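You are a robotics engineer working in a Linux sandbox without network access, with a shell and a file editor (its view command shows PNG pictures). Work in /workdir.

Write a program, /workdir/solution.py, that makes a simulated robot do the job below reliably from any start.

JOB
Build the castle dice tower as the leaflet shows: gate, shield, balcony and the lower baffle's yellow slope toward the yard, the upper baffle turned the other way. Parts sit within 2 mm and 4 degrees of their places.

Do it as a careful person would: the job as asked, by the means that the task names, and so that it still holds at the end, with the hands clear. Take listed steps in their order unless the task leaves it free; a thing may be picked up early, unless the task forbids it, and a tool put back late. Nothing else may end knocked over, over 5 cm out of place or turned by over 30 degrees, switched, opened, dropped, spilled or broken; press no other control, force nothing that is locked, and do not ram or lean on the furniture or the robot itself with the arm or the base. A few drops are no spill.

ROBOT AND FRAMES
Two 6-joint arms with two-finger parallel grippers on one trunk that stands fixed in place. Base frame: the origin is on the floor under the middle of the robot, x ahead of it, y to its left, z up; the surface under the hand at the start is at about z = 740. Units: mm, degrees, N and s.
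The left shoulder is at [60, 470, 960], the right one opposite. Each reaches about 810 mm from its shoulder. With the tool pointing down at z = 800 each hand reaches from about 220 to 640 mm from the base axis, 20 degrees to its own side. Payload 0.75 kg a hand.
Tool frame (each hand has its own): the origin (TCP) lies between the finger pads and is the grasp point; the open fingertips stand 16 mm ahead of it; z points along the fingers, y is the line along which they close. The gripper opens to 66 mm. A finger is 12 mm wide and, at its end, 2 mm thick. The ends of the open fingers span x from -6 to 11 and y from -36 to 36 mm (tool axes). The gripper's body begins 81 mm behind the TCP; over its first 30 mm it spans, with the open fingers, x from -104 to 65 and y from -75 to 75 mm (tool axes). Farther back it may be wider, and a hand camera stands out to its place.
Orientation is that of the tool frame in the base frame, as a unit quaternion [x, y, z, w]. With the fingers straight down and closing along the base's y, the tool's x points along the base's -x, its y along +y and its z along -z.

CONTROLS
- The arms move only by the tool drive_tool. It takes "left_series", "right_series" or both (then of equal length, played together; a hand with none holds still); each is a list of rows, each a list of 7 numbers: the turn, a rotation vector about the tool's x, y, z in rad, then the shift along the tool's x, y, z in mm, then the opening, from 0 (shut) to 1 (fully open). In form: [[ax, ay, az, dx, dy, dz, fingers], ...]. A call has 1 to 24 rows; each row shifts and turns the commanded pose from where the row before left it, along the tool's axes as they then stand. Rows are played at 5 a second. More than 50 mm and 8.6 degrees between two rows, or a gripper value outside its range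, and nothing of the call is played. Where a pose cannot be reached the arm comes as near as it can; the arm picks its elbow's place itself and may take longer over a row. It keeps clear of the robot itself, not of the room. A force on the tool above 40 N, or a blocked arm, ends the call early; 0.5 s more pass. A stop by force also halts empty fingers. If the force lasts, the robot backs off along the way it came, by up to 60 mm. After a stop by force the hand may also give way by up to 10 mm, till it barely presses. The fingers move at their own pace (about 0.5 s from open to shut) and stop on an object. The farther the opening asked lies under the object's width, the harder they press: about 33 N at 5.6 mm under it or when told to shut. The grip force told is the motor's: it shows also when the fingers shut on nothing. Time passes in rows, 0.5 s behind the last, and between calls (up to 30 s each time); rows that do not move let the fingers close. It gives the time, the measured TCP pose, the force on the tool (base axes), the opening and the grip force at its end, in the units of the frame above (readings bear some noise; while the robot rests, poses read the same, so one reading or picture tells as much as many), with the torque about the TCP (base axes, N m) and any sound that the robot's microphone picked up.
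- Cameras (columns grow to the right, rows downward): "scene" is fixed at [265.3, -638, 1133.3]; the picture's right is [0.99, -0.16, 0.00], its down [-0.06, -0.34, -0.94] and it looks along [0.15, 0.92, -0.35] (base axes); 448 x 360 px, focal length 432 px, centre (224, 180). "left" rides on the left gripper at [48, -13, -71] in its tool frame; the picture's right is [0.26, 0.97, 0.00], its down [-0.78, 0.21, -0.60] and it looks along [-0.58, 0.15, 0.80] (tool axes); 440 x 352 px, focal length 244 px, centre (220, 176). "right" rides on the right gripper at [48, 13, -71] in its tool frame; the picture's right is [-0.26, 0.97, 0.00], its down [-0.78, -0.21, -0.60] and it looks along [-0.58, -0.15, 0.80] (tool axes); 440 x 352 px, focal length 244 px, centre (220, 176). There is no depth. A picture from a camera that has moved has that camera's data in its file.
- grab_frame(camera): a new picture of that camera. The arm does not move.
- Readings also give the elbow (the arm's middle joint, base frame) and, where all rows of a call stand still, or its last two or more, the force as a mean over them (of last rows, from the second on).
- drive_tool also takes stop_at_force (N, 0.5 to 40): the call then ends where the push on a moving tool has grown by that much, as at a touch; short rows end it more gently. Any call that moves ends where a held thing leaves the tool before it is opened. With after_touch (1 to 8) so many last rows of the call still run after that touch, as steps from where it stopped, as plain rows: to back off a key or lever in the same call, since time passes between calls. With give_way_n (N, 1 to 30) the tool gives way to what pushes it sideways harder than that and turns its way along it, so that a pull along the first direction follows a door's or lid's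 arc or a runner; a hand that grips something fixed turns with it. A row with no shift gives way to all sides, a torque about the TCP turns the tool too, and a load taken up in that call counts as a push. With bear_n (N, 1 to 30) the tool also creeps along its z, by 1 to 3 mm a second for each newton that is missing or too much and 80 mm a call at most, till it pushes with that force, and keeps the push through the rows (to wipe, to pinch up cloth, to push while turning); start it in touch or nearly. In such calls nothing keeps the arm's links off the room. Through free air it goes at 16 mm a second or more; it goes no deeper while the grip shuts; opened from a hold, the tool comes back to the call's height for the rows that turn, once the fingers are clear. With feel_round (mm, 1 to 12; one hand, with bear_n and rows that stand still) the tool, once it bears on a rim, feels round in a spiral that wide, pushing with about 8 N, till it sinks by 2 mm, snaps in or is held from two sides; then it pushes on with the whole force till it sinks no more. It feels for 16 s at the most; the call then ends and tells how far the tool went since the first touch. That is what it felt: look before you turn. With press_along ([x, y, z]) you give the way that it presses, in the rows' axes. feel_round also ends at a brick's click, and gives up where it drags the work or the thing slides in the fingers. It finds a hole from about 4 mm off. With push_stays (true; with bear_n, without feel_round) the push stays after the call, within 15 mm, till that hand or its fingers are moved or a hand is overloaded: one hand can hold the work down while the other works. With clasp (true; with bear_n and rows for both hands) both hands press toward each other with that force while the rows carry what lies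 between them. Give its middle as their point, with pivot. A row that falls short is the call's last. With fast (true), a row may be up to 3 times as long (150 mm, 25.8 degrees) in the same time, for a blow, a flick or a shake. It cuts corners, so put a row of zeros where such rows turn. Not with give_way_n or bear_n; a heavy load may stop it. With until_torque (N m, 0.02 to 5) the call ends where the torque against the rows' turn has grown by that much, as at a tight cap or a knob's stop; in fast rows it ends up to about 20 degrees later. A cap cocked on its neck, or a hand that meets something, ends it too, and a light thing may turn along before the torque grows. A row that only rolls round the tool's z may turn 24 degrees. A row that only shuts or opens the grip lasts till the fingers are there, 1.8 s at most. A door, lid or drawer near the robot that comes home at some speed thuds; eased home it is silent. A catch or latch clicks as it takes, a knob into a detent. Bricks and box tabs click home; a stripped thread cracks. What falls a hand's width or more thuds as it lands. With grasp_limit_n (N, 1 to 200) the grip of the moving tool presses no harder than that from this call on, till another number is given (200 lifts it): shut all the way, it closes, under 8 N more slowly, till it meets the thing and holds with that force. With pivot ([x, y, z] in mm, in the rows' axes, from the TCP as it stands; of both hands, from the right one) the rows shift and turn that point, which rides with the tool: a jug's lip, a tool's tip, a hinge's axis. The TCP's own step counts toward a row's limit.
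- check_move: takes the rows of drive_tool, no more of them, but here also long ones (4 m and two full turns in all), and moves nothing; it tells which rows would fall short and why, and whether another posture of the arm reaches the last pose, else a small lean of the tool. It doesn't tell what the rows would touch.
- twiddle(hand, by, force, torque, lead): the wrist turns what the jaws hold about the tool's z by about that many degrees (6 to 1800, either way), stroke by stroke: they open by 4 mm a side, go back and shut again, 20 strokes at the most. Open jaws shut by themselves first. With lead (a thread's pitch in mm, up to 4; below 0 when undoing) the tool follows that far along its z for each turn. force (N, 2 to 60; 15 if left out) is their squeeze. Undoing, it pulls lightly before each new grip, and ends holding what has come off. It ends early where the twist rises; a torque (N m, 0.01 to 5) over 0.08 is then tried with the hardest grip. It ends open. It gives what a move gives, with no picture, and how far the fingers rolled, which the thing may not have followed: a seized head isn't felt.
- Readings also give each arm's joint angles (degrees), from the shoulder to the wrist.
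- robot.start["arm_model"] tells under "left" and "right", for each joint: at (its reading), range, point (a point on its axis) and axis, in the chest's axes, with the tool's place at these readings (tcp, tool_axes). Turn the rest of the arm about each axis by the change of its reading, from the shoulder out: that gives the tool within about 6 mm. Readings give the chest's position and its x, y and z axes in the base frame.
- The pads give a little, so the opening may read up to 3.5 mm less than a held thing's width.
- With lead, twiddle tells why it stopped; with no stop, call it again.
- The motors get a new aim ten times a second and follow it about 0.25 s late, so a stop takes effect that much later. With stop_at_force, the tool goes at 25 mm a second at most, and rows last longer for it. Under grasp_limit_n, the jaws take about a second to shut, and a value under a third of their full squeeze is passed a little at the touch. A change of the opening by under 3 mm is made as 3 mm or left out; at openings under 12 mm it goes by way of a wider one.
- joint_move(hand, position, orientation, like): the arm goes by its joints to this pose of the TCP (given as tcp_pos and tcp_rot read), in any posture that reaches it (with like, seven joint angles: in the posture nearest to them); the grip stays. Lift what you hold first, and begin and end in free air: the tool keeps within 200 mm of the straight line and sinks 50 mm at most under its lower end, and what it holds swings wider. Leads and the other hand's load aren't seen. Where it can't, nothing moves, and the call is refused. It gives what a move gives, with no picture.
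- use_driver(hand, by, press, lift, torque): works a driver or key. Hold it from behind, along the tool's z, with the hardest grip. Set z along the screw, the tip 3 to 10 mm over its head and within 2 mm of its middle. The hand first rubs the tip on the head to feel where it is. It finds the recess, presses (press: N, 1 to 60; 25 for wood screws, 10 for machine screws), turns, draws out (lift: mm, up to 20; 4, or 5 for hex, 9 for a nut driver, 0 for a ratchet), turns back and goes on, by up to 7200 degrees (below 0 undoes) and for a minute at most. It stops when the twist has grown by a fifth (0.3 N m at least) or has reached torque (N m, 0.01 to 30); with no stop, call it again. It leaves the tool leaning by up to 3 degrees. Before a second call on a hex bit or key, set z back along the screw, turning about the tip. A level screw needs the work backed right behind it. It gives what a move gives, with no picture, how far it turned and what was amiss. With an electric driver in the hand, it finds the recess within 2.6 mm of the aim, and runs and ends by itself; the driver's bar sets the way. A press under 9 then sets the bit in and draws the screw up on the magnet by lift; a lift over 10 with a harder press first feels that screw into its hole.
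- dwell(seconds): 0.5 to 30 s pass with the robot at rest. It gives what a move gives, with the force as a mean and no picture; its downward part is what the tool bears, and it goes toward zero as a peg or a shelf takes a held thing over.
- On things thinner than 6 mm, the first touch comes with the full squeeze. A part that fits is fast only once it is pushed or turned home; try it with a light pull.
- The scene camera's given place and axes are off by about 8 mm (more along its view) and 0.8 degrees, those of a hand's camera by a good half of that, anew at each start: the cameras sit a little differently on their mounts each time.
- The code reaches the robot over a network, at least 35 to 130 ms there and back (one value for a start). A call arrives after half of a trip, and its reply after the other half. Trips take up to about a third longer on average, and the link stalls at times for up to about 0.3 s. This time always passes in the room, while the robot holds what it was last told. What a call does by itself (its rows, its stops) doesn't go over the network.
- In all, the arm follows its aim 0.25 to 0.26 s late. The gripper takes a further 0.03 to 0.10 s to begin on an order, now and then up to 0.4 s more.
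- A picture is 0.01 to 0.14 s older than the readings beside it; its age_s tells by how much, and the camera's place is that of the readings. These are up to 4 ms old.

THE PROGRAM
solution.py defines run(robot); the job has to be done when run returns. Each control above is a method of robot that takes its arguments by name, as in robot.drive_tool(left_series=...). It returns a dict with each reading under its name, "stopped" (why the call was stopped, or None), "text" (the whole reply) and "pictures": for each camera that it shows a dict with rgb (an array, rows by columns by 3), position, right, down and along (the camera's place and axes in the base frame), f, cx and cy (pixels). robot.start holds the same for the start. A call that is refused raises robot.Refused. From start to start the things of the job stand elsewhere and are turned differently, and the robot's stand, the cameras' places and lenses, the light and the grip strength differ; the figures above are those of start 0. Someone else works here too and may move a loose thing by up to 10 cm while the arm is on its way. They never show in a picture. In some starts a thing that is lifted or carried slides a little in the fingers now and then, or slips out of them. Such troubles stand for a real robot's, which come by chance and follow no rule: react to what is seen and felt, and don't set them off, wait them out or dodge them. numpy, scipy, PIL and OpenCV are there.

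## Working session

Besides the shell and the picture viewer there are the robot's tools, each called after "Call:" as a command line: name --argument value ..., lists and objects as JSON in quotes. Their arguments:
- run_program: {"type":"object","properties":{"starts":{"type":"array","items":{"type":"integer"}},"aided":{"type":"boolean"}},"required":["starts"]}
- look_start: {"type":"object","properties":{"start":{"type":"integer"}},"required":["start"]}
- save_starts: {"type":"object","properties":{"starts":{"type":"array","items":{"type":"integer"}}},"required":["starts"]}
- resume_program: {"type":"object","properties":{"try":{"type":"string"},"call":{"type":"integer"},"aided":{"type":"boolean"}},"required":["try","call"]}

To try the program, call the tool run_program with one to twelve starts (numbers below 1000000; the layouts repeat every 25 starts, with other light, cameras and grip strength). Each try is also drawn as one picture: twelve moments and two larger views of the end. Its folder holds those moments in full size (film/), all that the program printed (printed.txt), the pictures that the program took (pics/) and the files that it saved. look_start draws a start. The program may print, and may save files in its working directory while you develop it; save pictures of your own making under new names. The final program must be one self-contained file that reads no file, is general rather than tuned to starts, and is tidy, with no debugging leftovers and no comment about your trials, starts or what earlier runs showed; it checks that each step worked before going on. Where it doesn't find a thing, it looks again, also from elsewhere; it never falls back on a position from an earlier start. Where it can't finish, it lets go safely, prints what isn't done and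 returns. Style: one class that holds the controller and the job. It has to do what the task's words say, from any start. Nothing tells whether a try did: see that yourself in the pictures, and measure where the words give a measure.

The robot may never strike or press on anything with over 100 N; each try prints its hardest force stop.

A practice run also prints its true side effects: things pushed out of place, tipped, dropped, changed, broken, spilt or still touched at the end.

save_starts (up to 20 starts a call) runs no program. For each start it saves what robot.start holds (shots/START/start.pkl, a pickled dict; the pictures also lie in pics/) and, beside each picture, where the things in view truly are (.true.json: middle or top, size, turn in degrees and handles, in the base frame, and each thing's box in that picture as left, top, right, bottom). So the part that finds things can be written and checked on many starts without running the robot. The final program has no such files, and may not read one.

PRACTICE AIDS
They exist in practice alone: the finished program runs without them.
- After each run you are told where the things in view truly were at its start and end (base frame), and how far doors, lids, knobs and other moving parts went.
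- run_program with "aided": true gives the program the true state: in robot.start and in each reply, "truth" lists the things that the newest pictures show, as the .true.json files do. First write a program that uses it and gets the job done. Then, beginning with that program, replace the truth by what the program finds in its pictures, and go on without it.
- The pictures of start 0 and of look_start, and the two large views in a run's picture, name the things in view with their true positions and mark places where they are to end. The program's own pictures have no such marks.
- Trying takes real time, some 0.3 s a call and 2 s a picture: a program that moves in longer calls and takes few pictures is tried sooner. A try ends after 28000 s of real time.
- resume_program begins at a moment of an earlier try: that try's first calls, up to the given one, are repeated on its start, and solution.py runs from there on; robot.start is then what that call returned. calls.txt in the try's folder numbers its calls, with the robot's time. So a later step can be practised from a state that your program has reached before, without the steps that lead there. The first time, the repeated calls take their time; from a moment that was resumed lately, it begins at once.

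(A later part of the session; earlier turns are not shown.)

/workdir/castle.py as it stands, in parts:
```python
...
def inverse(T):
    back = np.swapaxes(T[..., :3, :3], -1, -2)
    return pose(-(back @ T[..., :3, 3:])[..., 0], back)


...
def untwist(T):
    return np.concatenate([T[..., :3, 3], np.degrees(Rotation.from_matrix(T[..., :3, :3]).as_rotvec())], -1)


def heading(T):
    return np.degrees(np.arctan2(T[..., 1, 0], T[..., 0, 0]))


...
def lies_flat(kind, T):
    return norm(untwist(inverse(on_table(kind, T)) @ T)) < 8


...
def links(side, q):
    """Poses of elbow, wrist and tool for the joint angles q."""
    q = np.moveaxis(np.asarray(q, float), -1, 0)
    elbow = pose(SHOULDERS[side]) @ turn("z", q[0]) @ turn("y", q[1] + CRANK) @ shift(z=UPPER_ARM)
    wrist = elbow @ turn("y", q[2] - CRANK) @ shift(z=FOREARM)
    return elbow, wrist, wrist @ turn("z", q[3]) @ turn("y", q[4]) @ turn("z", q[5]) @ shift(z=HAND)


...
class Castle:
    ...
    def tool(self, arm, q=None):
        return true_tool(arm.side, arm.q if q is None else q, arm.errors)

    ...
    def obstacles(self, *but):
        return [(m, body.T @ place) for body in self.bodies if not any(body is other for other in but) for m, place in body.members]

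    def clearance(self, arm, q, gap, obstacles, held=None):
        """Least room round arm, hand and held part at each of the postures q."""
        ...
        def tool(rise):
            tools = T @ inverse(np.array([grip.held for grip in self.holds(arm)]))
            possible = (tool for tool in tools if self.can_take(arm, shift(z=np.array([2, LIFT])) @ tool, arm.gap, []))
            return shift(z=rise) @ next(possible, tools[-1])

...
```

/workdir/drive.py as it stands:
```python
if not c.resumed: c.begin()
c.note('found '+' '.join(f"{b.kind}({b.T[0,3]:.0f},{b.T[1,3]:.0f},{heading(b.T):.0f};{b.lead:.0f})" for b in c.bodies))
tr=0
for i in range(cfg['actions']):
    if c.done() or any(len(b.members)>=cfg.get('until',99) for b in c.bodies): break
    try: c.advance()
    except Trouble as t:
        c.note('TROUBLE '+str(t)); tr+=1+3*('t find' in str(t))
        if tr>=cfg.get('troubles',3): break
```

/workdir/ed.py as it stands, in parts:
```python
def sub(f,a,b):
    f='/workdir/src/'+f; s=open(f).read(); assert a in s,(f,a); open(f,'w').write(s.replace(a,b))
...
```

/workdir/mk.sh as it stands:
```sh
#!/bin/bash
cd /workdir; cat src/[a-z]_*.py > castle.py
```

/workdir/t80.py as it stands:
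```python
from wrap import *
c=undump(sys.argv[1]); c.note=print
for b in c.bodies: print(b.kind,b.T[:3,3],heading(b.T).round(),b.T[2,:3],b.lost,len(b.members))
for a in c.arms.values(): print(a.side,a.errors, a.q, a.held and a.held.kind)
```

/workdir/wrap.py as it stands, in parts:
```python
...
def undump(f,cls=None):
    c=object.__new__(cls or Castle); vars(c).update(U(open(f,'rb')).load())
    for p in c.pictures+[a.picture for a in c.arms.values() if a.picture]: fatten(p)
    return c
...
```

```bash
cd /workdir && cat src/e_est.py
```

```text
# ---------------------------------------------------------------- the controller and the job

ARM_DOUBT = np.r_[1, 0.8, 0.8, 2, 2, 2.5, 0, 0.3, 0.4, 0, 0.3, 0, 6, 2, 2, 0.15, 0.15, 0.1, 1, 1, 1, 0.4, 0.4, 0.4]
ON_TABLE = np.array([1, 1, 0.003, 0.002, 0.002, 0.3])
ON_TOWER = np.array([1.5, 1.5, 2, 2.5, 2.5, 2])
ASKEW = np.array([0, 0, 2, 4, 4, 0])
CELL, MAP_LOW, MAP_HIGH = 5, (100, -800), (1200, 800)
SLOTS = 20
SURE = 150  # lead, in pixels, that settles a part's kind and front
# The leaflet's steps after the courtyard, each with its place in the courtyard's frame.
STEPS = [("ramp", shift(0, RIM_Y, 16)), ("gate", shift(0, RIM_Y, 16)), ("baffle", shift(0, RIM_Y, 56)),
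         ("shield", shift(0, RIM_Y, 72)), ("baffle", shift(0, RIM_Y, 100) @ turn("z", 180)), ("balcony", shift(0, RIM_Y, 116)),
         ("crown", shift(0, RIM_Y, 144)), ("turret", shift(21, RIM_Y + 27, 166))]
# How a part is led in: the corner that goes first and where it waits over the seat, the tilt towards that corner,
# the sideways offsets with which it first clears its mate and then leans on it, how far it then dips, still tilted,
# and the offset with which it is levelled.
LEAD_IN = dict.fromkeys(ACROSS, Bag(corner=(25, 31, 0), at=(0, 0, 2), tilt=(5.5, 4.5), clear=2.3, lean=-1.2, dip=0, level=0)) | dict(
    ramp=Bag(corner=(21.5, 27.5, 0), at=(0, 0, 2), tilt=(6, 5), clear=-2.3, lean=1.2, dip=0, level=2.6),
    gate=Bag(corner=(21.7, 0, 0), at=(0, 1.3, 23), tilt=(6, 0), clear=1.7, lean=-1, dip=5.5, level=0))
# A part that stands higher than this over its place isn't in.
PROUD = dict.fromkeys(ACROSS, 3.2) | dict(ramp=4)
# A joint rests about SAG beyond its aim, give or take its FRICTION, and moves in jerks of about JERK.
SAG = np.array([0, 0.9, 0, 0.15, 0.1, -0.1])
FRICTION = np.array([0.15, 1.2, 0.45, 0.2, 0.3, 0.22])
JERK = np.array([0.07, 0.12, 0.1, 0.15, 0.17, 0.2])
SPARE = np.array([4, 3, 15, 4, 8, 9])
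BACK_OFF, LIFT = 55, 25
Trouble = RuntimeError  # raised when a step didn't work, so that the scene is looked at again


class Castle:
    def __init__(self, robot):
        self.robot = robot
        self.arms = {side: Bag(side=side, slot=slice(24 * k, 24 * k + 24), mount=nominal_mount(side),
                               friction=FRICTION, opening=66, held=None, table=None, parked=False, engaged=False)
                     for k, side in enumerate(SHOULDERS)}
        self.pictures, self.hints, self.fallen = [], [], set()
        self.backdrop = self.headroom = self.site = None
        self.start_afresh()
        self.read(robot.start)

    # ------------------------------------------------------------ estimating

    def start_afresh(self):
        self.bodies, self.cov = [], np.diag(np.r_[ARM_DOUBT, ARM_DOUBT, np.zeros(6 * SLOTS)] ** 2)
        for arm in self.arms.values():
            arm.errors = np.zeros(24)

    def camera(self, pic, errors=None):
        return true_tool(pic.arm.side, pic.q, pic.arm.errors if errors is None else errors) @ pic.arm.mount

    def add_body(self, kind, T, doubt):
        first = min(set(range(48, len(self.cov), 6)) - {body.slot.start for body in self.bodies})
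        body = Bag(kind=kind, members=[(MODELS[kind], np.eye(4))], slot=slice(first, first + 6), step=-1, since=0,
                   lead=np.inf, support=1, peeks=0, misses=0, lost=False)
        self.bodies.append(body)
        self.reset(body, T, doubt)
        return body

    def forget(self, body):
        self.bodies = [other for other in self.bodies if other is not body]

    def reset(self, body, T, doubt):
        """Gives a body a new pose; pictures taken so far say nothing more about it."""
        body.T, body.since = T, self.clock
        self.cov[body.slot], self.cov[:, body.slot] = 0, 0
        self.loosen(body, doubt)

    def loosen(self, body, doubt):
        """Admits that a body may have moved by so much along and about the base's axes."""
        axes = np.kron(np.eye(2), body.T[:3, :3])
        self.cov[body.slot, body.slot] += axes.T @ np.diag(np.square(doubt)) @ axes

    def scenery(self, pic, but=None):
        """The other bodies as the picture's camera should see them."""
        view = inverse(self.camera(pic))
        pic.up = view[:3, 2]
        return [(m, view @ body.T @ place) for body in self.bodies if body is not but for m, place in body.members]

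    def hidden_from(self, pic, body):
        """Pixels where something else stands before a body."""
        distance = norm(apply(inverse(self.camera(pic)) @ body.T, body.members[-1][0].centre))
        return pic.hand_mask | covered(pic, [(m, T) for m, T in self.scenery(pic, body) if norm(apply(T, m.centre)) < distance], 3)

    def measure(self, pic, body, hidden=None, mercy=0.6):
        """Fits a body to a picture. The verdict is "found", "absent" or "unseen"."""
        arm, members, T = pic.arm, body.members, inverse(self.camera(pic)) @ body.T
        least_paint, least_edges = (0.55, 0.25) if len(members) == 1 else (0.3, 0.22)  # the tower's inside is dark
        centre = apply(members[-1][1], members[-1][0].centre)
        distance = norm(apply(T, centre))
        m = Bag(verdict="unseen", H=np.zeros((6, len(self.cov))))
        if distance > 520 or apply(T, centre)[2] < 0.5 * distance - 40:
            return m
        m.H[:, arm.slot] = untwist(inverse(self.camera(pic, arm.errors + 0.01 * np.eye(24)) @ T) @ body.T).T / 0.01
        m.H[:, body.slot] = np.eye(6)
        shake = untwist(inverse(T) @ twist(np.diag([0.25, 0.25, 0.25, 0.06, 0.06, 0.06])) @ T)
        blur = untwist(pose(centre) @ twist(np.diag([0.15, 0.15, 0.3, 0.3, 0.3, 0.15])) @ pose(-centre)) * distance / 130
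        m.noise = shake.T @ shake + blur.T @ blur
        if body.kind == "ramp":  # being pale, it looks a little too big and so too near
            eye = np.r_[inverse(T)[:3, 3] - centre, 0, 0, 0]
            m.noise += np.outer(eye, eye) * 0.02 ** 2
        m.doubt = m.H @ self.cov @ m.H.T

        hidden = self.hidden_from(pic, body) if hidden is None else hidden
        reach = min(45, 3 * np.sqrt(np.linalg.eigvalsh(m.doubt[:3, :3])[-1]) * pic.f / distance)
        reach *= reach > 6
        match = paint_match(pic, [(model, T @ place) for model, place in members], hidden, reach, mercy)
        if match.visible < np.clip((0.5 if reach else 0.15) * match.area, 100, 2500):
            return m
        if match.score < 0.6 * least_paint * match.visible:
            m.verdict = "absent"
            return m
        others = pic.hand + self.scenery(pic, body)
        starts = [slid(pic, T, centre, match.shift)] + [T] * int(norm(match.shift) > 4)
        fits = [fit(pic, members, start, others, 2 * (m.doubt + m.noise)) for start in starts]
        m.fit = max(filter(None, fits), key=lambda found: found.quality, default=None)
        if not m.fit:
            return m
        m.match = paint_match(pic, [(model, m.fit.T @ place) for model, place in members], hidden, 0, mercy)
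        m.offset = untwist(inverse(T) @ m.fit.T)
        damping = np.linalg.inv(np.eye(6) + m.fit.info @ m.noise)
        m.info, m.pull = damping @ m.fit.info, damping @ (m.fit.pull + m.fit.info @ m.offset)
        strain = np.linalg.solve(np.eye(6) + m.info @ m.doubt, m.pull)
        likely = m.fit.quality > max(least_edges + reach / 350, np.sqrt(strain @ m.doubt @ strain) / 5 - 0.5)
        m.verdict = "found" if likely and m.match.score > least_paint * m.match.visible else "absent"
        return m

    def absorb(self, m):
        """Kalman update of arms and bodies from one fit."""
        gain = self.cov @ m.H.T @ np.linalg.inv(np.eye(6) + m.info @ m.H @ self.cov @ m.H.T)
        change = gain @ m.pull
        self.cov -= gain @ m.info @ m.H @ self.cov
        self.cov = (self.cov + self.cov.T) / 2
        for arm in self.arms.values():
            arm.errors = arm.errors + change[arm.slot]
        for body in self.bodies:
            body.T = body.T @ twist(change[body.slot])

    def observe(self, pic, body):
        m = self.measure(pic, body)
        if m.verdict == "found":
            self.absorb(m)
        return m.verdict

    def observe_all(self, pic, but=None):
        view = inverse(self.camera(pic))
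        bodies = sorted(self.bodies, key=lambda body: norm((view @ body.T)[:2, 3]))
        return [(body, self.observe(pic, body)) for body in bodies if body is not but]

    # ------------------------------------------------------------ finding the parts

    def ground(self, pic, pixels, height=0):
        """Where the pixels' rays come down to this height over the table."""
        camera = self.camera(pic)
        ray = rays(pic, pixels) @ camera[:3, :3].T
        return camera[:3, 3] + ray * (TABLE_Z + height - camera[2, 3]) / np.minimum(ray[..., 2:], -1e-3)

    def blobs(self, pic):
        """Patches on the table that nothing known explains, and the mask of what is explained."""
        hidden = pic.hand_mask | covered(pic, self.scenery(pic), 9)
        places = self.ground(pic, grid((0, 0), pic.size, 1))
        if self.backdrop is not None:
            hidden |= on_map(self.backdrop, places) > 0
        solid = cv2.morphologyEx(((pic.odds[GREEN] < 0.5) & ~hidden).astype(np.uint8), cv2.MORPH_CLOSE, np.ones((3, 3), np.uint8))
        count, labels, stats, middles = cv2.connectedComponentsWithStats(solid)
        found = []
        for k in range(1, count):
            mask, centre = labels == k, self.ground(pic, middles[k], 15)
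            distance = norm(centre - self.camera(pic)[:3, 3])
            area = stats[k, cv2.CC_STAT_AREA] * (distance / pic.f) ** 2
            if np.ptp(places[mask], axis=0).max() > 300 or not (200 < centre[0] < 860 and abs(centre[1]) < 680):
                hidden |= mask
            elif area > 180 and distance < 480:
                found.append(Bag(mask=mask, centre=centre, distance=distance, area=area))
        return sorted(found, key=lambda blob: blob.distance), hidden

    def guesses(self, pic, blob, hidden, kind, rests):
        """Scores and poses for a kind of part on a blob, in each heading and each of these ways of lying."""
        model, view = MODELS[kind], inverse(self.camera(pic))
        paints = pic.odds[:, blob.mask].mean(1)
        if paints[np.unique(model.paint)].sum() < 0.55 or not 0.15 < blob.area / (4 * model.half[:2].prod()) < 3.5:
            return
        for rest in rests:
            for yaw in range(0, 1 if kind == "turret" and rest[2, 2] == 1 else 360, 12):
                T = shift(*blob.centre[:2], TABLE_Z) @ turn("z", yaw) @ rest
                match = paint_match(pic, [(model, view @ T)], hidden, 0.5 * model.half.max() * pic.f / blob.distance)
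                if match.visible > 0.6 * match.area:
                    centre = apply(T, model.centre)
                    moved = self.ground(pic, project(pic, apply(view, centre)) + match.shift, centre[2] - TABLE_Z)
                    yield match.score - 0.3 * (match.area - match.visible), kind, pose(moved - centre) @ T

    def shortlist(self, pic, blob, hidden, rests, count):
        """Kind and pose of the best guesses for a blob that differ from one another."""
        guesses, chosen = [guess for kind in rests for guess in self.guesses(pic, blob, hidden, kind, rests[kind])], []
        for score, kind, T in sorted(guesses, key=lambda guess: -guess[0]):
            if score < 0.3 * blob.mask.sum() or len(chosen) == count:
                break
            if not any(kind == other and norm(untwist(inverse(place) @ T)[3:]) < 30 for other, place in chosen):
                chosen.append((kind, T))
        return chosen

    def askew(self, kind, T):
        """The doubt in height and tilt of a part that is found at T."""
        return ASKEW * (kind in self.fallen) * (1 if lies_flat(kind, T) else 2)

    def identify(self, pic, blob, hidden, kinds):
        """Fits the best guesses for a blob and adds the part that explains it."""
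        def try_out(kind, T):
            body = self.add_body(kind, T, ON_TABLE * [3, 3, 1, 1, 1, 18] + self.askew(kind, T))
            m = self.measure(pic, body, hidden, mercy=0.4 * (kind in self.fallen))
            self.forget(body)
            return m

        rests = {kind: RESTS[kind][:None if kind in self.fallen else 1] for kind in kinds}
        guesses = self.shortlist(pic, blob, hidden, rests, 10 if self.fallen else 5)
        guesses += self.shortlist(pic, blob, hidden, {kind: perches(kind) for kind in kinds if kind in self.fallen}, 16)
        fits, pixels = [], blob.mask.sum()
        for kind, T in guesses:
            m = try_out(kind, T)
            if (m.verdict == "found" and m.fit.quality > 0.33 and m.match.score > 0.6 * max(pixels, m.match.visible)
                    and share_in_view(pic, apply(m.fit.T, SKINS[kind]), hidden) > 0.65):
                T = T @ twist(m.offset)
                flat = lies_flat(kind, T)
                fits.append((m.match.score / pixels + m.fit.quality + 0.05 * flat, kind, on_table(kind, T) if flat else T))
        for _, kind, T in sorted(fits, key=lambda option: -option[0]):
            m = try_out(kind, T)
            if m.verdict == "found":
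                body = self.add_body(kind, T, ON_TABLE * 50 + self.askew(kind, T))
                self.absorb(m)
                body.since, body.lead = pic.clock, 0
                return

    def discover(self, pic, kinds):
        blobs, hidden = self.blobs(pic)
        for blob in blobs:
            if covered(pic, self.scenery(pic), 5)[blob.mask].mean() < 0.3:
                self.identify(pic, blob, hidden, kinds)

    def review(self, body, kinds):
        """Weighs kind and front of a body over its best pictures; gives the lead over the runner-up and the support."""
        shots = []
        for pic in [pic for pic in self.pictures if pic.clock >= body.since]:
            view, hidden = inverse(self.camera(pic)), self.hidden_from(pic, body)
            shots.append((paint_match(pic, [(MODELS[body.kind], view @ body.T)], hidden).visible, pic, view, hidden))
        shots = [shot for shot in sorted(shots, key=lambda shot: -shot[0])[:6] if shot[0] > 0]
        ranking = []
        for kind in kinds:
            if abs(MODELS[kind].half[0] - MODELS[body.kind].half[0]) < 4:
                changes = turn("z", np.arange(0, 1 if kind == "turret" else 360, 90))
                if kind in self.fallen:
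                    changes = np.vstack([changes, changes @ shift(z=2 * MODELS[kind].half[2]) @ DOWN])
                ranking += [(sum(paint_match(pic, [(MODELS[kind], view @ body.T @ change)], hidden, 1).score
                                 for _, pic, view, hidden in shots), kind, change) for change in changes]
        if not ranking:
            body.support = 0
            return
        ranking.sort(key=lambda option: -option[0])
        score, body.kind, change = ranking[0]
        body.members, body.T = [(MODELS[body.kind], np.eye(4))], body.T @ change
        if not np.allclose(change, np.eye(4)):
            self.loosen(body, ON_TABLE * 3 + self.askew(body.kind, body.T))
        body.lead = score - (ranking[1][0] if len(ranking) > 1 else min(score, 0)) + body.peeks * SURE / 3
        body.support = score / max(1, sum(shot[0] for shot in shots))

    def map_table(self):
        """Where the table is bare in the pictures, and where the leaflet and other big things stand."""
        cells = grid(MAP_LOW, MAP_HIGH, CELL)
        points = np.concatenate([cells, np.full(cells.shape[:2] + (1,), TABLE_Z)], -1)
        green, seen = np.zeros(cells.shape[:2]), np.zeros(cells.shape[:2])
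        for pic in self.pictures:
            local = apply(inverse(self.camera(pic)), points)
            at = np.where(local[..., 2:] > 20, project(pic, local), -9).astype(np.float32)
            clear = cv2.remap((~pic.hand_mask).astype(np.uint8), at[..., 0], at[..., 1], cv2.INTER_NEAREST)
            green += clear * (cv2.remap(pic.odds[GREEN], at[..., 0], at[..., 1], cv2.INTER_LINEAR) > 0.7)
            seen += clear
        bare = (green > 0.25 * seen).astype(np.uint8)
        bare = cv2.morphologyEx(bare, cv2.MORPH_OPEN, np.ones((3, 3), np.uint8))
        count, labels, stats, _ = cv2.connectedComponentsWithStats(bare)
        table = labels == 1 + stats[1:, cv2.CC_STAT_AREA].argmax()
        for body in self.bodies:
            model = MODELS[body.kind]
            table |= (np.abs(apply(inverse(body.T), points) - model.centre)[..., :2] < model.half[:2] + 12).all(-1)
        backdrop = cv2.morphologyEx((~table).astype(np.uint8), cv2.MORPH_OPEN, np.ones((27, 27), np.uint8))
        self.backdrop = cv2.dilate(backdrop, np.ones((7, 7), np.uint8)) & ~table
        self.room = CELL * cv2.distanceTransform(1 - self.backdrop, cv2.DIST_L2, 5)
        tall = self.backdrop & (seen > 0) & (cells[..., 0] > 560)
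        self.headroom = CELL * cv2.distanceTransform(1 - tall, cv2.DIST_L2, 5)

    def loose(self, kind=None):
        return [body for body in self.bodies if kind in (None, body.kind) and len(body.members) == 1]

    def doubtful(self):
        return [body for body in self.bodies if body.lead < SURE]

    def missing(self, lead=0):
        """Kinds of which not all parts are known with this lead."""
        have = [model for body in self.bodies if body.lead >= lead for model, _ in body.members]
        have += [MODELS[arm.held.kind] for arm in self.arms.values() if arm.held]
        return [kind for kind, count in STOCK.items() if sum(model is MODELS[kind] for model in have) < count]

    def sort_out(self):
        """Reviews the doubtful parts, knowing which kinds the sure ones leave over, and drops what is no part."""
        for _ in range(2):
            for body in self.doubtful():
                self.review(body, self.missing(SURE))
        for kind, count in STOCK.items():
            for k, body in enumerate(sorted(self.loose(kind), key=lambda body: (body.lead < SURE, -body.support))):
                if body.support < 0.42 or k >= count and body.lead >= SURE:
                    self.forget(body)

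    def cross_check(self, bodies, least):
        """Keeps those of the bodies that all pictures so far bear out this well."""
        for body in bodies:
            body.since = 0
            self.review(body, STOCK)
            if body.support < least:
                self.forget(body)

    def take_stock(self, new):
        """Finds the parts in the pictures so far; the first pass over them also calibrates the arms."""
        self.start_afresh()
        self.pictures = new + self.pictures
        for pic in self.pictures:
            self.observe_all(pic)
            self.discover(pic, STOCK)
        self.cross_check(self.bodies, 0.6)
        self.sort_out()
        self.map_table()
        for least, pic in itertools.product((0.6, 0.45), self.pictures):
            if len(self.bodies) < sum(STOCK.values()):
                self.discover(pic, self.missing(SURE))
                self.cross_check([body for body in self.bodies if body.since], least)
        self.sort_out()
        self.map_table()
```

```bash
cd /workdir && cat src/d_vis.py
```

```text
# ---------------------------------------------------------------- pictures
# A "scene" is a list of (model, pose in the camera's frame).

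# Per paint: brightness, green against red, blue against both; logarithmic and relative to the table.
TINTS = np.array([[-0.2, 0.02, -0.02], [-0.25, -0.3, -0.055], [-0.8, -0.6, -0.52], [0.05, -0.49, -0.92], [0.25, -0.38, -0.25],
                  [-0.55, -1.15, -0.55], [-0.75, 0.12, 0.62], [-1.4, -0.3, -0.05]])
TINT_SPREAD = np.array([[0.8, 0.07, 0.07], [0.8, 0.065, 0.06], [0.45, 0.1, 0.14], [0.35, 0.08, 0.17], [0.4, 0.06, 0.06],
                        [0.5, 0.22, 0.16], [0.6, 0.2, 0.2]])


RGB_TO_TINT = np.array([[1 / 3, -1, -0.5], [1 / 3, 1, -0.5], [1 / 3, 0, 1]], np.float32)


def log_colours(rgb):
    return np.log(np.asarray(rgb, np.float32) + 6) @ RGB_TO_TINT


def table_colour(shots):
    colours = np.concatenate([log_colours(shot["rgb"]).reshape(-1, 3) for shot in shots])
    colours = colours[(colours[:, 0] > 4.2) & (colours[:, 1] > 0.15) & (colours[:, 2] < 0.3)]
    return np.median(colours, 0).astype(np.float32)


def make_picture(shot, table):
    """A picture with its colours taken relative to the table's, and each pixel's odds for each paint."""
    rgb = np.asarray(shot["rgb"], np.float32)
    soft = cv2.GaussianBlur(log_colours(rgb) - table, (0, 0), 0.6)
    odds = np.stack([(1 + (((soft - mean) / spread) ** 2).sum(-1) / 4) ** -3.5 for mean, spread in zip(TINTS, TINT_SPREAD)])
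    odds /= odds.sum(0)
    odds[BEIGE] += 0.85 * odds[STONE] * (soft[..., 0] > 0.15)  # strong light washes beige out to white
    return Bag(rgb=rgb, odds=odds.astype(np.float32), f=float(shot["f"]),
               middle=np.array([shot["cx"], shot["cy"]]) - 0.5, size=np.array(rgb.shape[1::-1]))


def project(pic, points):
    return points[..., :2] / points[..., 2:] * pic.f + pic.middle


def rays(pic, pixels):
    return np.concatenate([(pixels - pic.middle) / pic.f, np.ones(np.shape(pixels)[:-1] + (1,))], -1)


def cast(pic, scene, pixels):
    """What shows at these pixels: inverse depth, index in the scene, paint and surface normal."""
    ray = rays(pic, pixels).T.astype(np.float32)
    n = len(pixels)
    near, who, paint, normal = np.zeros(n, np.float32), np.full(n, -1), np.full(n, GREEN), np.zeros((n, 3))
    for k, (m, T) in enumerate(scene):
        normals = m.planes[:, :, :3] @ T[:3, :3].T
        offsets = m.planes[:, :, 3] - normals @ T[:3, 3]
        facing = offsets > 0
        slopes = (-normals / np.where(np.abs(offsets) < 1e-6, -1e-6, offsets)[:, :, None]).astype(np.float32)
        corners, starts = apply(T, m.corners), np.cumsum([0] + [len(p) for p in m.points[:-1]])
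        flat = corners[:, :2] / np.maximum(corners[:, 2:], 1e-3)
        ahead = np.minimum.reduceat(corners[:, 2], starts)[:, None] > 1
        low = np.where(ahead, np.minimum.reduceat(flat, starts), -9)
        high = np.where(ahead, np.maximum.reduceat(flat, starts), 9)
        some = (low < ray[:2].max(1, initial=-9)).all(1) & (high > ray[:2].min(1, initial=9)).all(1) & facing.any(1)
        for j in np.flatnonzero(some):
            s = np.flatnonzero((ray[0] > low[j, 0]) & (ray[0] < high[j, 0]) & (ray[1] > low[j, 1]) & (ray[1] < high[j, 1]))
            crossing = slopes[j] @ ray[:, s]
            front = crossing[facing[j]]
            entry = front.min(0)
            hit = (entry > crossing[~facing[j]].max(0, initial=0)) & (entry > near[s])
            s = s[hit]
            near[s], who[s], paint[s] = entry[hit], k, m.paint[j]
            normal[s] = normals[j, facing[j]][front[:, hit].argmin(0)]
    return near, who, paint, normal


def grid(low, high, step):
    return np.stack(np.meshgrid(np.arange(low[0], high[0], step), np.arange(low[1], high[1], step)), -1)


def covered(pic, scene, grow=7):
    """Mask of the pixels where the scene shows anything but green, a little grown."""
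    pixels = grid((1.5, 1.5), pic.size, 4)
    hit = (cast(pic, scene, pixels.reshape(-1, 2))[2] != GREEN).reshape(pixels.shape[:2]).astype(np.uint8)
    return cv2.dilate(cv2.resize(hit, tuple(pic.size), interpolation=cv2.INTER_NEAREST), np.ones((grow, grow), np.uint8)) > 0


def share_in_view(pic, points, hidden):
    return map_coordinates(1.0 - hidden, project(pic, points).T[::-1], order=0).mean()


def select(bag, keep):
    return Bag(**{name: values[keep] for name, values in vars(bag).items()})


def outline(pic, scene, wanted):
    """Visible edge points of the wanted things, with the change of colour expected across each."""
    found = []
    for k in wanted:
        m, T = scene[k]
        points = apply(T, m.p)
        f1, f2 = (((n @ T[:3, :3].T) * points).sum(1) < 0 for n in (m.n1, m.n2))
        i = np.flatnonzero(np.where(m.smooth, f1 != f2, f1 | f2) & (points[:, 2] > 15))
        found.append((np.full(len(i), k), i, m.edge[i] + 100000 * k, m.smooth[i], points[i], m.along[i] @ T[:3, :3].T))
    e = Bag(**dict(zip(("thing", "index", "edge", "smooth", "point", "along"), map(np.concatenate, zip(*found)))))
    e.pixel = project(pic, e.point)
    tangent = project(pic, e.point + e.along) - e.pixel
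    e.normal = tangent[:, ::-1] * [-1, 1] / (norm(tangent)[:, None] + 1e-9)
    e.weight = np.minimum(1.5 * norm(tangent), 3)
    e = select(e, ((e.pixel > 3) & (e.pixel < pic.size - 4)).all(1))

    offsets = (-0.05, 0.05, -1, 1, -4, 4)
    near, _, paint, normal = (x.reshape(len(offsets), len(e.pixel), *x.shape[1:])
                              for x in cast(pic, scene, np.concatenate([e.pixel + o * e.normal for o in offsets])))
    e.hue = TINTS[paint[3], 1:] - TINTS[paint[2], 1:]
    e.light = np.where(paint[2] == paint[3], (normal[3] - normal[2]) @ pic.up, 0)
    e.against_room = (paint[2:4] == GREEN).any(0) & (e.point @ pic.up > -0.25 * norm(e.point))
    e.paler = np.isin(paint[2:4], (STONE, BEIGE)).all(0) * np.sign(paint[3] - paint[2])
    step = np.abs(1 / np.maximum(near[2], 1e-4) - 1 / np.maximum(near[3], 1e-4))
    shows = (paint[2] != paint[3]) | (norm(normal[2] - normal[3]) > 0.3) | (step > 2.5)
    e.weight *= np.where(paint[2] != paint[3], 1.5, 0.4 + 0.8 * np.minimum(np.abs(e.light), 1))
    in_front = np.maximum(near[0], near[1]) < 1 / (e.point[:, 2] - 0.6 - 3 * e.smooth)
    return select(e, shows & in_front & ~(paint[2:] == FINGER).any(0))


def evidence(pic, e, reach):
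    """For offsets along each edge point's normal: how well an edge there suits, and its raw strength."""
    offsets = np.arange(-reach - 0.5, reach + 0.51, 0.5)
    at = (e.pixel[:, None] + offsets[:, None] * e.normal[:, None]).astype(np.float32)
    values = cv2.remap(pic.rgb, at[..., 0], at[..., 1], cv2.INTER_LINEAR, borderMode=cv2.BORDER_REPLICATE)
    level = cv2.GaussianBlur(values, (0, 1), 8, borderType=cv2.BORDER_REPLICATE) + 6
    single = (values[:, 2:] - values[:, :-2]) / level[:, 1:-1] @ RGB_TO_TINT
    slope, count = single.copy(), np.ones(len(single))
    for s in (1, 2):
        same = (e.edge[s:] == e.edge[:-s]) & (e.index[s:] - e.index[:-s] == s) & (e.hue[s:] == e.hue[:-s]).all(1)
        for mine, other in ((slice(s, None), slice(-s)), (slice(-s), slice(s, None))):
            slope[mine] += single[other] * same[:, None, None]
            count[mine] += same
    slope /= count[:, None, None]
    contrast = norm(e.hue)[:, None]
    by_hue = 3 * np.maximum(np.einsum("ntc,nc->nt", slope[..., 1:], e.hue), 0) / np.maximum(contrast, 0.25) ** 2
    by_hue += 3 * np.maximum(slope[..., 0] * e.paler[:, None], 0)
    wrong_way = slope[..., 0] * e.light[:, None] < 0
    by_light = 6 * np.abs(slope[..., 0]) * np.where(wrong_way & (np.abs(e.light) > 0.5)[:, None], 0.25, 1)
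    strength = np.where(contrast > 0, np.maximum(by_hue, 0.6 * by_light * e.against_room[:, None]), by_light).astype(np.float32)
    top = np.maximum(cv2.dilate(strength, np.ones((1, 5), np.uint8)), 1e-6)
    return offsets[1:-1], strength ** 2 / top / (top + 0.5), strength


def edge_motion(pic, e, T):
    """How the edge points move along their normals for a twist of the frame T."""
    pull = np.c_[e.normal, -(e.normal * e.point[:, :2]).sum(1) / e.point[:, 2]] * (pic.f / e.point[:, 2:])
    return np.c_[pull @ T[:3, :3], np.radians(np.cross(e.point - T[:3, 3], pull) @ T[:3, :3])]


def search(offsets, score, motion, weight, cov):
    """The twist that best puts the edges on the evidence, by annealed sampling from its prior."""
    rng = np.random.default_rng(0)
    root = np.linalg.cholesky(cov)
    rows = rng.permutation(len(motion))[:350]
    motion, weight = motion[rows] @ root, weight[rows] / weight[rows].sum()
    gains, axes = np.linalg.eigh((motion.T * weight) @ motion)
    best = np.zeros((1, 6))
    for blur, spread, count, keep in ((3.2, 99, 1200, 40), (2, 1.5, 1000, 24), (1.2, 0.7, 700, 12), (0.6, 0.35, 400, 1)):
        table = cv2.GaussianBlur(score[rows], (0, 1), blur)
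        table[:, [0, -1]] = table.mean(1, keepdims=True)
        steps = rng.standard_normal((count, 6)) * np.minimum(1, spread / np.sqrt(np.maximum(gains, 1e-9)))
        z = np.vstack([best, best[rng.integers(len(best), size=count)] + steps @ axes.T])
        cells = np.clip(np.rint((z @ motion.T - offsets[0]) * 2), 0, len(offsets) - 1).astype(int)
        merit = table[np.arange(len(rows)), cells] @ weight - 0.004 * (z * z).sum(1)
        best = z[np.argsort(-merit)[:keep]]
    return root @ best[0]


def nearest_peaks(offsets, score, strength, expected, width):
    pull = score * np.exp(-0.5 * ((offsets - expected[:, None]) / width) ** 2)
    pull = pull[:, 1:-1] * (strength[:, 1:-1] >= np.maximum(strength[:, 2:], strength[:, :-2]))
    rows, i = np.arange(len(pull)), pull.argmax(1)
    a, b, c = (strength[rows, i + k] for k in range(3))
    return offsets[i + 1] + 0.25 * np.clip((a - c) / np.minimum(a - 2 * b + c, -1e-6), -1, 1), pull[rows, i]


def fit(pic, members, T, others, cov):
    """Moves a rigid group of (model, pose in the group) from the pose T onto the picture's edges.

    Gives the new pose, the share of edges found, and the normal equations of the edges alone.
    """
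    start, wanted = T, range(len(members))
    for narrowing in (1, 0.25, 0.06):
        e = outline(pic, [(m, T @ place) for m, place in members] + others, wanted)
        if e.weight.sum() < 25:
            return None
        motion = edge_motion(pic, e, T)
        spread = np.sqrt(narrowing * np.einsum("ni,ij,nj->n", motion, cov, motion).max())
        offsets, score, strength = evidence(pic, e, int(np.clip(2.5 * spread, 4, 36)))
        d = search(offsets, score, motion, e.weight, cov * narrowing) if spread > 0.8 else np.zeros(6)
        prior = np.linalg.inv(cov)
        for width in (1.2, 0.9, 0.7):
            at, found = nearest_peaks(offsets, score, strength, motion @ d, width)
            weighted = motion.T * (found * e.weight / 4)
            info, pull = weighted @ motion, weighted @ at
            d = np.linalg.solve(info + prior, pull - prior @ untwist(inverse(start) @ T))
        T = T @ twist(d)
    return Bag(T=T, quality=found @ e.weight / e.weight.sum(), length=e.weight.sum(), info=info, pull=pull - info @ d)


def paint_match(pic, scene, hidden, reach=0, mercy=0):
    """Slides the scene's paints over the picture by up to reach pixels; a wrong paint counts for `mercy`.

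    Gives the best shift, the area explained there, and the visible and whole areas (pixels).
    """
    corners = np.vstack([apply(T, m.corners) for m, T in scene])
    nothing = Bag(shift=np.zeros(2), score=0, visible=0, area=1)
    if corners[:, 2].max() < 30:
        return nothing
    corners = project(pic, np.maximum(corners, [-np.inf, -np.inf, 1]))
    low, high = np.maximum(corners.min(0), -reach - 60), np.minimum(corners.max(0), pic.size + reach + 60)
    if (high - low).min() < 3:
        return nothing
    step = max(1, np.sqrt((high - low).prod()) / 45)
    pixels = grid(low, high, step)
    paints = cast(pic, scene, pixels.reshape(-1, 2))[2].reshape(pixels.shape[:2])
    pad = int(np.ceil(reach / step))
    at = (low + step * grid((-pad, -pad), np.add(paints.shape[::-1], pad), 1)).astype(np.float32)
    shown = cv2.remap((~hidden).astype(np.float32), at[..., 0], at[..., 1], cv2.INTER_NEAREST)
    scores = np.zeros((2 * pad + 1, 2 * pad + 1), np.float32)
    for paint in set(np.unique(paints)) - {GREEN}:
        gain = (1 - mercy) * pic.odds[paint] + mercy - (1 + mercy) * pic.odds[GREEN]
        gain = cv2.remap(gain, at[..., 0], at[..., 1], cv2.INTER_LINEAR)
        scores += cv2.matchTemplate(gain * shown, (paints == paint).astype(np.float32), cv2.TM_CCORR)
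    row, column = np.unravel_index(scores.argmax(), scores.shape)
    solid = paints != GREEN
    visible = (shown[row:row + len(solid), column:column + solid.shape[1]] * solid).sum()
    return Bag(shift=step * np.array([column - pad, row - pad]), score=scores.max() * step ** 2,
               visible=visible * step ** 2, area=max(1, solid.sum()) * step ** 2)


def slid(pic, T, centre, pixels):
    """The pose T, moved across the picture so that the point centre shifts by so many pixels."""
    return shift(*(pixels * apply(T, centre)[2] / pic.f)) @ T


def nominal_mount(side):
    s = 1 if side == "left" else -1
    axes = [[0.256 * s, 0.9667, 0], [-0.7757, 0.2054 * s, -0.5968], [-0.5769, 0.1528 * s, 0.8024]]
    return pose((48, -13 * s, -71), Rotation.from_matrix(np.transpose(axes)).as_matrix())


def finger_scene(mount, gap):
    return [(model, inverse(mount) @ shift(y=side * gap / 2)) for side, model in FINGERS.items()]


def find_mount(pic, side, gap):
    """Pose of a hand's camera in its tool frame, from the outline of the fingers."""
    nominal = nominal_mount(side)
    points, ahead = [], []
    for flip in ([1, 1, 1], [1, -1, 1]):
        for a, b, n in (((-1.9, 0.1, 16), (-14, 3.2, -20), 25), ((-1.9, 0.1, 16), (8.1, 0.1, 16), 7),
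                        ((8.1, 1.4, 16), (14.5, 14.2, -15), 25)):
            line = np.linspace(a, b, n) + [0, gap / 2, 0]
            points.append(line * flip)
            ahead.append((line + 0.01 * np.subtract(b, a)) * flip)
    points, ahead = np.vstack(points), np.vstack(ahead)
    core = np.array([3, gap / 2 + 6, -10]) * np.c_[np.ones(len(points)), np.sign(points[:, 1]), np.ones(len(points))]

    def cost(d, image, width):
        d = np.r_[d, np.zeros(6 - len(d))] * [1, 1, 1, 0.06, 0.06, 0.06]
        pixel, further, inner = project(pic, apply(inverse(nominal @ twist(d)), np.array([points, ahead, core])))
        normal = (further - pixel)[:, ::-1] * [-1, 1] / norm(further - pixel)[:, None]
        normal *= np.sign(((pixel - inner) * normal).sum(1))[:, None]
        out, within = (map_coordinates(image, (pixel + o * normal).T[::-1], order=1, mode="nearest") for o in (width, -width))
        return -np.tanh(out - within).mean() + 0.0005 * ((d[:3] / 6) ** 2).sum() + 0.002 * ((d[3:] / 0.4) ** 2).sum()

    d = np.zeros(3)
    for width, method, count in ((16, "Powell", 3), (6, "Powell", 3), (2.5, "Powell", 3), (1, "BFGS", 6)):
        image = cv2.GaussianBlur(log_colours(pic.rgb)[..., 0], (0, 0), 0.7 * width)
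        d = minimize(cost, np.r_[d, np.zeros(count - len(d))], args=(image, width), method=method).x
    return nominal @ twist(d * [1, 1, 1, 0.06, 0.06, 0.06])


def on_map(values, points):
    column, row = np.moveaxis(np.nan_to_num((points[..., :2] - MAP_LOW) / CELL + 0.5).clip(0, 9999).astype(int), -1, 0)
    return values[np.minimum(row, len(values) - 1), np.minimum(column, values.shape[1] - 1)]
```

```bash
cd /workdir && for s in 225 226 227 228 229 230 232 233 234; do echo == $s; python t80.py $(ls runs/043_start$s/ck*.pkl | head -1) | grep -v "^left\|^right" | awk '{print}' | grep -v " 740\.\| 739\.[5-9]" ; done; diff /tmp/src_040/e_est.py src/e_est.py
```

```text
== 225
== 226
== 227
== 228
baffle [503.65 364.21 729.74] -64.0 [ 0.01 -0.05  1.  ] False 1
== 229
== 230
== 232
== 233
== 234
177,178c177,178
<     def guesses(self, pic, blob, hidden, kind):
<         """Scores and poses for a kind of part on a blob, in each heading and each way that it may lie."""
---
>     def guesses(self, pic, blob, hidden, kind, rests):
>         """Scores and poses for a kind of part on a blob, in each heading and each of these ways of lying."""
183c183
<         for rest in RESTS[kind][:None if kind in self.fallen else 1]:
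---
>         for rest in rests:
191a192,205
>     def shortlist(self, pic, blob, hidden, rests, count):
>         """Kind and pose of the best guesses for a blob that differ from one another."""
>         guesses, chosen = [guess for kind in rests for guess in self.guesses(pic, blob, hidden, kind, rests[kind])], []
>         for score, kind, T in sorted(guesses, key=lambda guess: -guess[0]):
>             if score < 0.3 * blob.mask.sum() or len(chosen) == count:
>                 break
>             if not any(kind == other and norm(untwist(inverse(place) @ T)[3:]) < 30 for other, place in chosen):
>                 chosen.append((kind, T))
>         return chosen
> 
>     def askew(self, kind, T):
>         """The doubt in height and tilt of a part that is found at T."""
>         return ASKEW * (kind in self.fallen) * (1 if lies_flat(kind, T) else 2)
> 
195c209
<             body = self.add_body(kind, T, ON_TABLE * [3, 3, 1, 1, 1, 18] + ASKEW * (kind in self.fallen))
---
>             body = self.add_body(kind, T, ON_TABLE * [3, 3, 1, 1, 1, 18] + self.askew(kind, T))
200,207c214,218
<         guesses = [guess for kind in kinds for guess in self.guesses(pic, blob, hidden, kind)]
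<         tried, fits, pixels = [], [], blob.mask.sum()
<         for score, kind, T in sorted(guesses, key=lambda guess: -guess[0]):
<             if score < 0.3 * pixels or len(tried) == (10 if self.fallen else 5):
<                 break
<             if any(kind == other and norm(untwist(inverse(place) @ T)[3:]) < 30 for other, place in tried):
<                 continue
<             tried.append((kind, T))
---
>         rests = {kind: RESTS[kind][:None if kind in self.fallen else 1] for kind in kinds}
>         guesses = self.shortlist(pic, blob, hidden, rests, 10 if self.fallen else 5)
>         guesses += self.shortlist(pic, blob, hidden, {kind: perches(kind) for kind in kinds if kind in self.fallen}, 16)
>         fits, pixels = [], blob.mask.sum()
>         for kind, T in guesses:
211c222,224
<                 fits.append((m.match.score / pixels + m.fit.quality, kind, on_table(kind, T @ twist(m.offset))))
---
>                 T = T @ twist(m.offset)
>                 flat = lies_flat(kind, T)
>                 fits.append((m.match.score / pixels + m.fit.quality + 0.05 * flat, kind, on_table(kind, T) if flat else T))
215c228
<                 body = self.add_body(kind, T, ON_TABLE * 50 + ASKEW * (kind in self.fallen))
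---
>                 body = self.add_body(kind, T, ON_TABLE * 50 + self.askew(kind, T))
248c261
<             self.loosen(body, ON_TABLE * 3 + ASKEW * (body.kind in self.fallen))
---
>             self.loosen(body, ON_TABLE * 3 + self.askew(body.kind, body.T))
```

```bash
cd /workdir && cat ed.py && python - <<'E'
from ed import *
sub(E,"flat = lies_flat(kind, T)","flat = kind not in self.fallen or lies_flat(kind, T)")
E
./mk.sh; sed -n '/^\[96 /,/^\[140 /p' runs/043_start234/log.txt | cut -c1-330; grep -n "^ *11[0-7]\b" runs/043_start234/calls.txt | cut -c1-300
```

```text
def sub(f,a,b):
    f='/workdir/src/'+f; s=open(f).read(); assert a in s,(f,a); open(f,'w').write(s.replace(a,b))
def cut(f,a,b,new):
    f='/workdir/src/'+f; s=open(f).read(); i=s.index(a); j=s.index(b,i) if b else len(s); open(f,'w').write(s[:i]+new+s[j:])
D,E,M,G,K,B='d_vis.py','e_est.py','f_move.py','g_job.py','c_kin.py','b_shapes.py'
[96 200s 280r] moving the crown with the right hand
  [99 209s] look14
  [99 209s]      crown found 0.48 0.93 1987 [-0.38  0.34  0.1  -0.23  0.26  0.14]
  [100 212s]   settle 0 [-0.42  0.67  0.21 -0.27  0.03 -0.14] > [-0.42  0.67  0.21 -0.27  0.03 -0.14] 0.51
  [102 215s]   settle 1 [ 2.16  1.6   1.81 -0.35  0.45  0.  ] > [ 0.33 -0.17  0.83  0.07  0.2  -0.18] 0.46
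  [103 215s] look15
  [103 215s]      crown found 0.48 0.94 2107 [-0.1  -0.01 -0.03  0.01 -0.03  0.22]
  [106 219s] look16 held 0.48 [-0.05  0.15  0.14  0.01 -0.19  0.28]
  [109 227s] look17 held 0.51 [ 0.61 -0.01  7.41  0.38 12.67 -0.5 ]
  [112 233s]   settle 2 [ 0.34  4.94  2.4   0.98 -0.39  0.09] > [-1.2   5.16  2.88  0.61 -0.36 -0.04] 2.98
[115 239s 331r] TROUBLE the right arm was stopped: stopped in row 10 (right hand): the force on the tool passed its limit at 40 N (the readings are from after the stop); the commanded pose is now the measured one
[117 241s 334r] moving the balcony with the right hand
  [120 250s] look18
  [120 250s]      balcony found 0.56 0.96 2432 [-0.16 -0.79  0.31  0.2  -0.07 -0.11]
  [123 255s]   settle 2 [ 0.9  -2.25  2.73  0.73  0.07 -0.07] > [-0.03 -1.29 -0.22  0.56  0.15  0.3 ] 0.9
  [127 261s]   settle 3 [ 1.8  -1.32  5.48  0.61  0.08 -0.06] > [ 3.14 -2.88  7.38  0.7   0.02 -0.27] 4.34
  [128 261s] look19
  [128 261s]      balcony found 0.5 0.96 2514 [-0.02  0.37 -0.17  0.18  0.    0.07]
  [131 265s] look20 held 0.43 [-0.01  0.14 -0.12 -1.1  -0.48  0.24]
  [135 277s] look21 held 0.46 [0.34 0.   3.14 1.27 0.52 0.38]
  [135 277s]      shield found 0.59 0.91 842 [-0.41  0.81  0.49 -0.03  0.73 -0.01]
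  [136 279s]   settle 0 [-0.11  0.02 -0.46 -0.09  0.4   0.07] > [-0.11  0.02 -0.46 -0.09  0.4   0.07] 0.46
  [140 285s] look22
  [140 285s]      balcony found 0.54 0.96 2324 [ 0.29 -0.01  0.19 -0.15 -0.02 -0.01]
[140 285s 387r] moving the baffle with the left hand
110:110 229.8 s drive_tool
111:111 231.2 s drive_tool
112:112 232.6 s drive_tool
113:113 234.7 s drive_tool
114:114 236.1 s drive_tool
115:115 238.7 s drive_tool
116:116 239.6 s joint_move
117:117 241.4 s drive_tool
```

View /workdir/runs/043_start234/film.png

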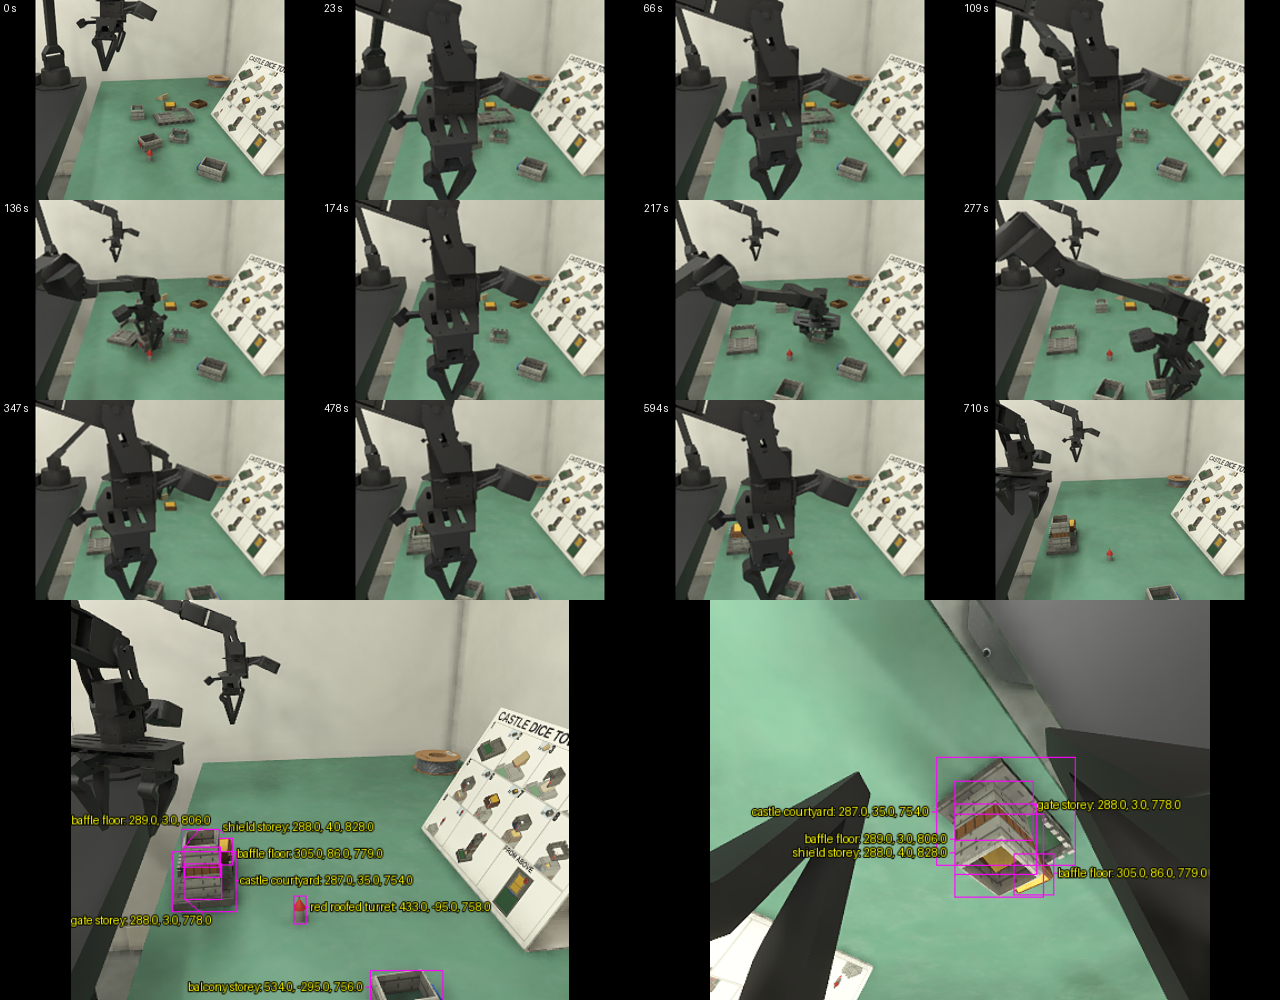

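```bash
cd /workdir && ls runs/043_start234/ck*; cat > t81.py <<'E'
from wrap import *
for f in ['look016','look017','ck0115']:
    c=undump(f'runs/043_start234/{f}.pkl'); a=c.arms['right']
    e,w,t=links('right',a.q); print(f,a.q,'elbow',e[:3,3],'wrist',w[:3,3],'tool',c.tool(a)[:3,3],c.tool(a)[:3,2],a.gap)
    for b in c.bodies: print('   ',b.kind,b.T[:3,3],heading(b.T).round())
    print(c.clearance(a,a.q[None],a.gap,c.obstacles()))
    if a.held: print(untwist(a.held.T@inverse(a.held.grip.held)),a.held.grip.width)
E
python t81.py; python lk.py runs/043_start234 /tmp/a.png 1.5 2 15r 16r 17r 18r 2>&1 | tail -3; cat lk.py; ls runs/043_start234/film runs/043_start234/pics | head -40
```

```text
runs/043_start234/ck0032.pkl
runs/043_start234/ck0035.pkl
runs/043_start234/ck0037.pkl
runs/043_start234/ck0050.pkl
runs/043_start234/ck0056.pkl
runs/043_start234/ck0079.pkl
runs/043_start234/ck0096.pkl
runs/043_start234/ck0115.pkl
runs/043_start234/ck0140.pkl
runs/043_start234/ck0165.pkl
runs/043_start234/ck0195.pkl
runs/043_start234/ck0227.pkl
runs/043_start234/ck0240.pkl
runs/043_start234/ck0280.pkl
runs/043_start234/ck0304.pkl
runs/043_start234/ck0332.pkl
runs/043_start234/ck0370.pkl
look016 [ 41.34  63.08  46.13  18.79  42.47 -36.2 ] elbow [ 281.19 -275.39 1042.32] wrist [493.88 -88.25 943.61] tool [549.    -3.06 774.61] [ 0.2   0.49 -0.85] 57.1
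    ramp [577.15 432.04 740.04] -144.0
    baffle [593.42 299.44 740.07] 172.0
    baffle [734.68 303.48 739.97] -62.0
    balcony [ 600.97 -196.46  740.04] -131.0
    turret [437.61 -99.23 739.99] 1.0
    gate [457.24 300.49 740.  ] 177.0
    shield [ 410.85 -259.77  740.  ] -30.0
    yard [292.14  33.54 740.  ] -180.0
[13.66]
[-0.34  0.   -0.82  0.   -0.16  0.  ] 58.0
look017 [   3.66   50.25   69.6     6.16   89.71 -162.41] elbow [ 328.42 -452.83 1105.7 ] wrist [ 588.11 -436.22  956.41] tool [ 491.35 -424.1   787.87] [-0.51  0.13 -0.85] 57.1
    ramp [577.15 432.04 740.04] -144.0
    baffle [593.42 299.44 740.07] 172.0
    baffle [734.68 303.48 739.97] -62.0
    balcony [ 600.97 -196.46  740.04] -131.0
    turret [437.61 -99.23 739.99] 1.0
    gate [457.24 300.49 740.  ] 177.0
    shield [ 410.85 -259.77  740.  ] -30.0
    yard [292.14  33.54 740.  ] -180.0
[26.98]
[-0.39  0.15 -0.67  0.01 -0.35  0.28] 58.0
ck0115 [   1.67   67.9    25.11    9.9   122.35 -158.85] elbow [ 360.36 -461.26 1017.28] wrist [ 659.82 -452.54 1001.56] tool [ 547.   -432.91  846.12] [-0.6   0.17 -0.78] 66.0
    ramp [577.15 432.04 740.04] -144.0
    baffle [593.42 299.44 740.07] 172.0
    baffle [734.68 303.48 739.97] -62.0
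    balcony [ 600.97 -196.46  740.04] -131.0
    turret [437.61 -99.23 739.99] 1.0
    gate [457.24 300.49 740.  ] 177.0
    shield [ 410.85 -259.77  740.  ] -30.0
    yard [292.14  33.54 740.  ] -180.0
    crown [ 471.82 -420.08  740.  ] -105.0
[32.]
    c=object.__new__(cls or Castle); vars(c).update(U(open(f,'rb')).load())
                                                      ~~~~^^^^^^^^
FileNotFoundError: [Errno 2] No such file or directory: '/workdir/runs/runs/043_start234/look015.pkl'
# lk.py run out scale cols [-r] k... : overlays of logged looks (state replayed: held part refitted)
from wrap import *
def getlook(run,k):
    c=undump(f'/workdir/runs/{run}/look{int(k):03d}.pkl'); pic=c.raw; c.develop(pic); return c,pic
if __name__=='__main__':
    run,out,sc,cols=sys.argv[1:5]; ims=[]; sc=float(sc)
    for k in sys.argv[5:]:
        raw=k.endswith('r'); c,pic=getlook(run,k.rstrip('r'))
        scene=c.scenery(pic)+pic.hand[2:]; n=len(scene); scene+=pic.hand[:2]
        if raw: im=cv2.rotate(cv2.resize((255*(pic.rgb[:,:,::-1]/255.)**0.75).astype(np.uint8),None,fx=sc,fy=sc,interpolation=cv2.INTER_CUBIC),cv2.ROTATE_180)
        else: im=draw(pic,scene,range(n),sc,None)
        im=np.ascontiguousarray(im); cv2.putText(im,k,(5,18),0,0.6,(0,255,255),2); ims.append(im)
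    cols=int(cols)
    while len(ims)%cols: ims.append(ims[0]*0)
    cv2.imwrite(out,np.vstack([np.hstack(ims[i:i+cols]) for i in range(0,len(ims),cols)]))
runs/043_start234/film:
00_0s.png
01_23s.png
02_66s.png
03_109s.png
04_136s.png
05_174s.png
06_217s.png
07_277s.png
08_347s.png
09_478s.png
10_594s.png
11_710s.png

runs/043_start234/pics:
000_left.json
000_left.png
000_right.json
000_right.png
000_scene.json
000_scene.png
006_left.json
006_left.png
009_left.json
009_left.png
011_left.json
011_left.png
013_left.json
013_left.png
016_left.json
016_left.png
018_left.json
018_left.png
021_left.json
021_left.png
025_right.json
025_right.png
027_right.json
027_right.png
029_right.json
```

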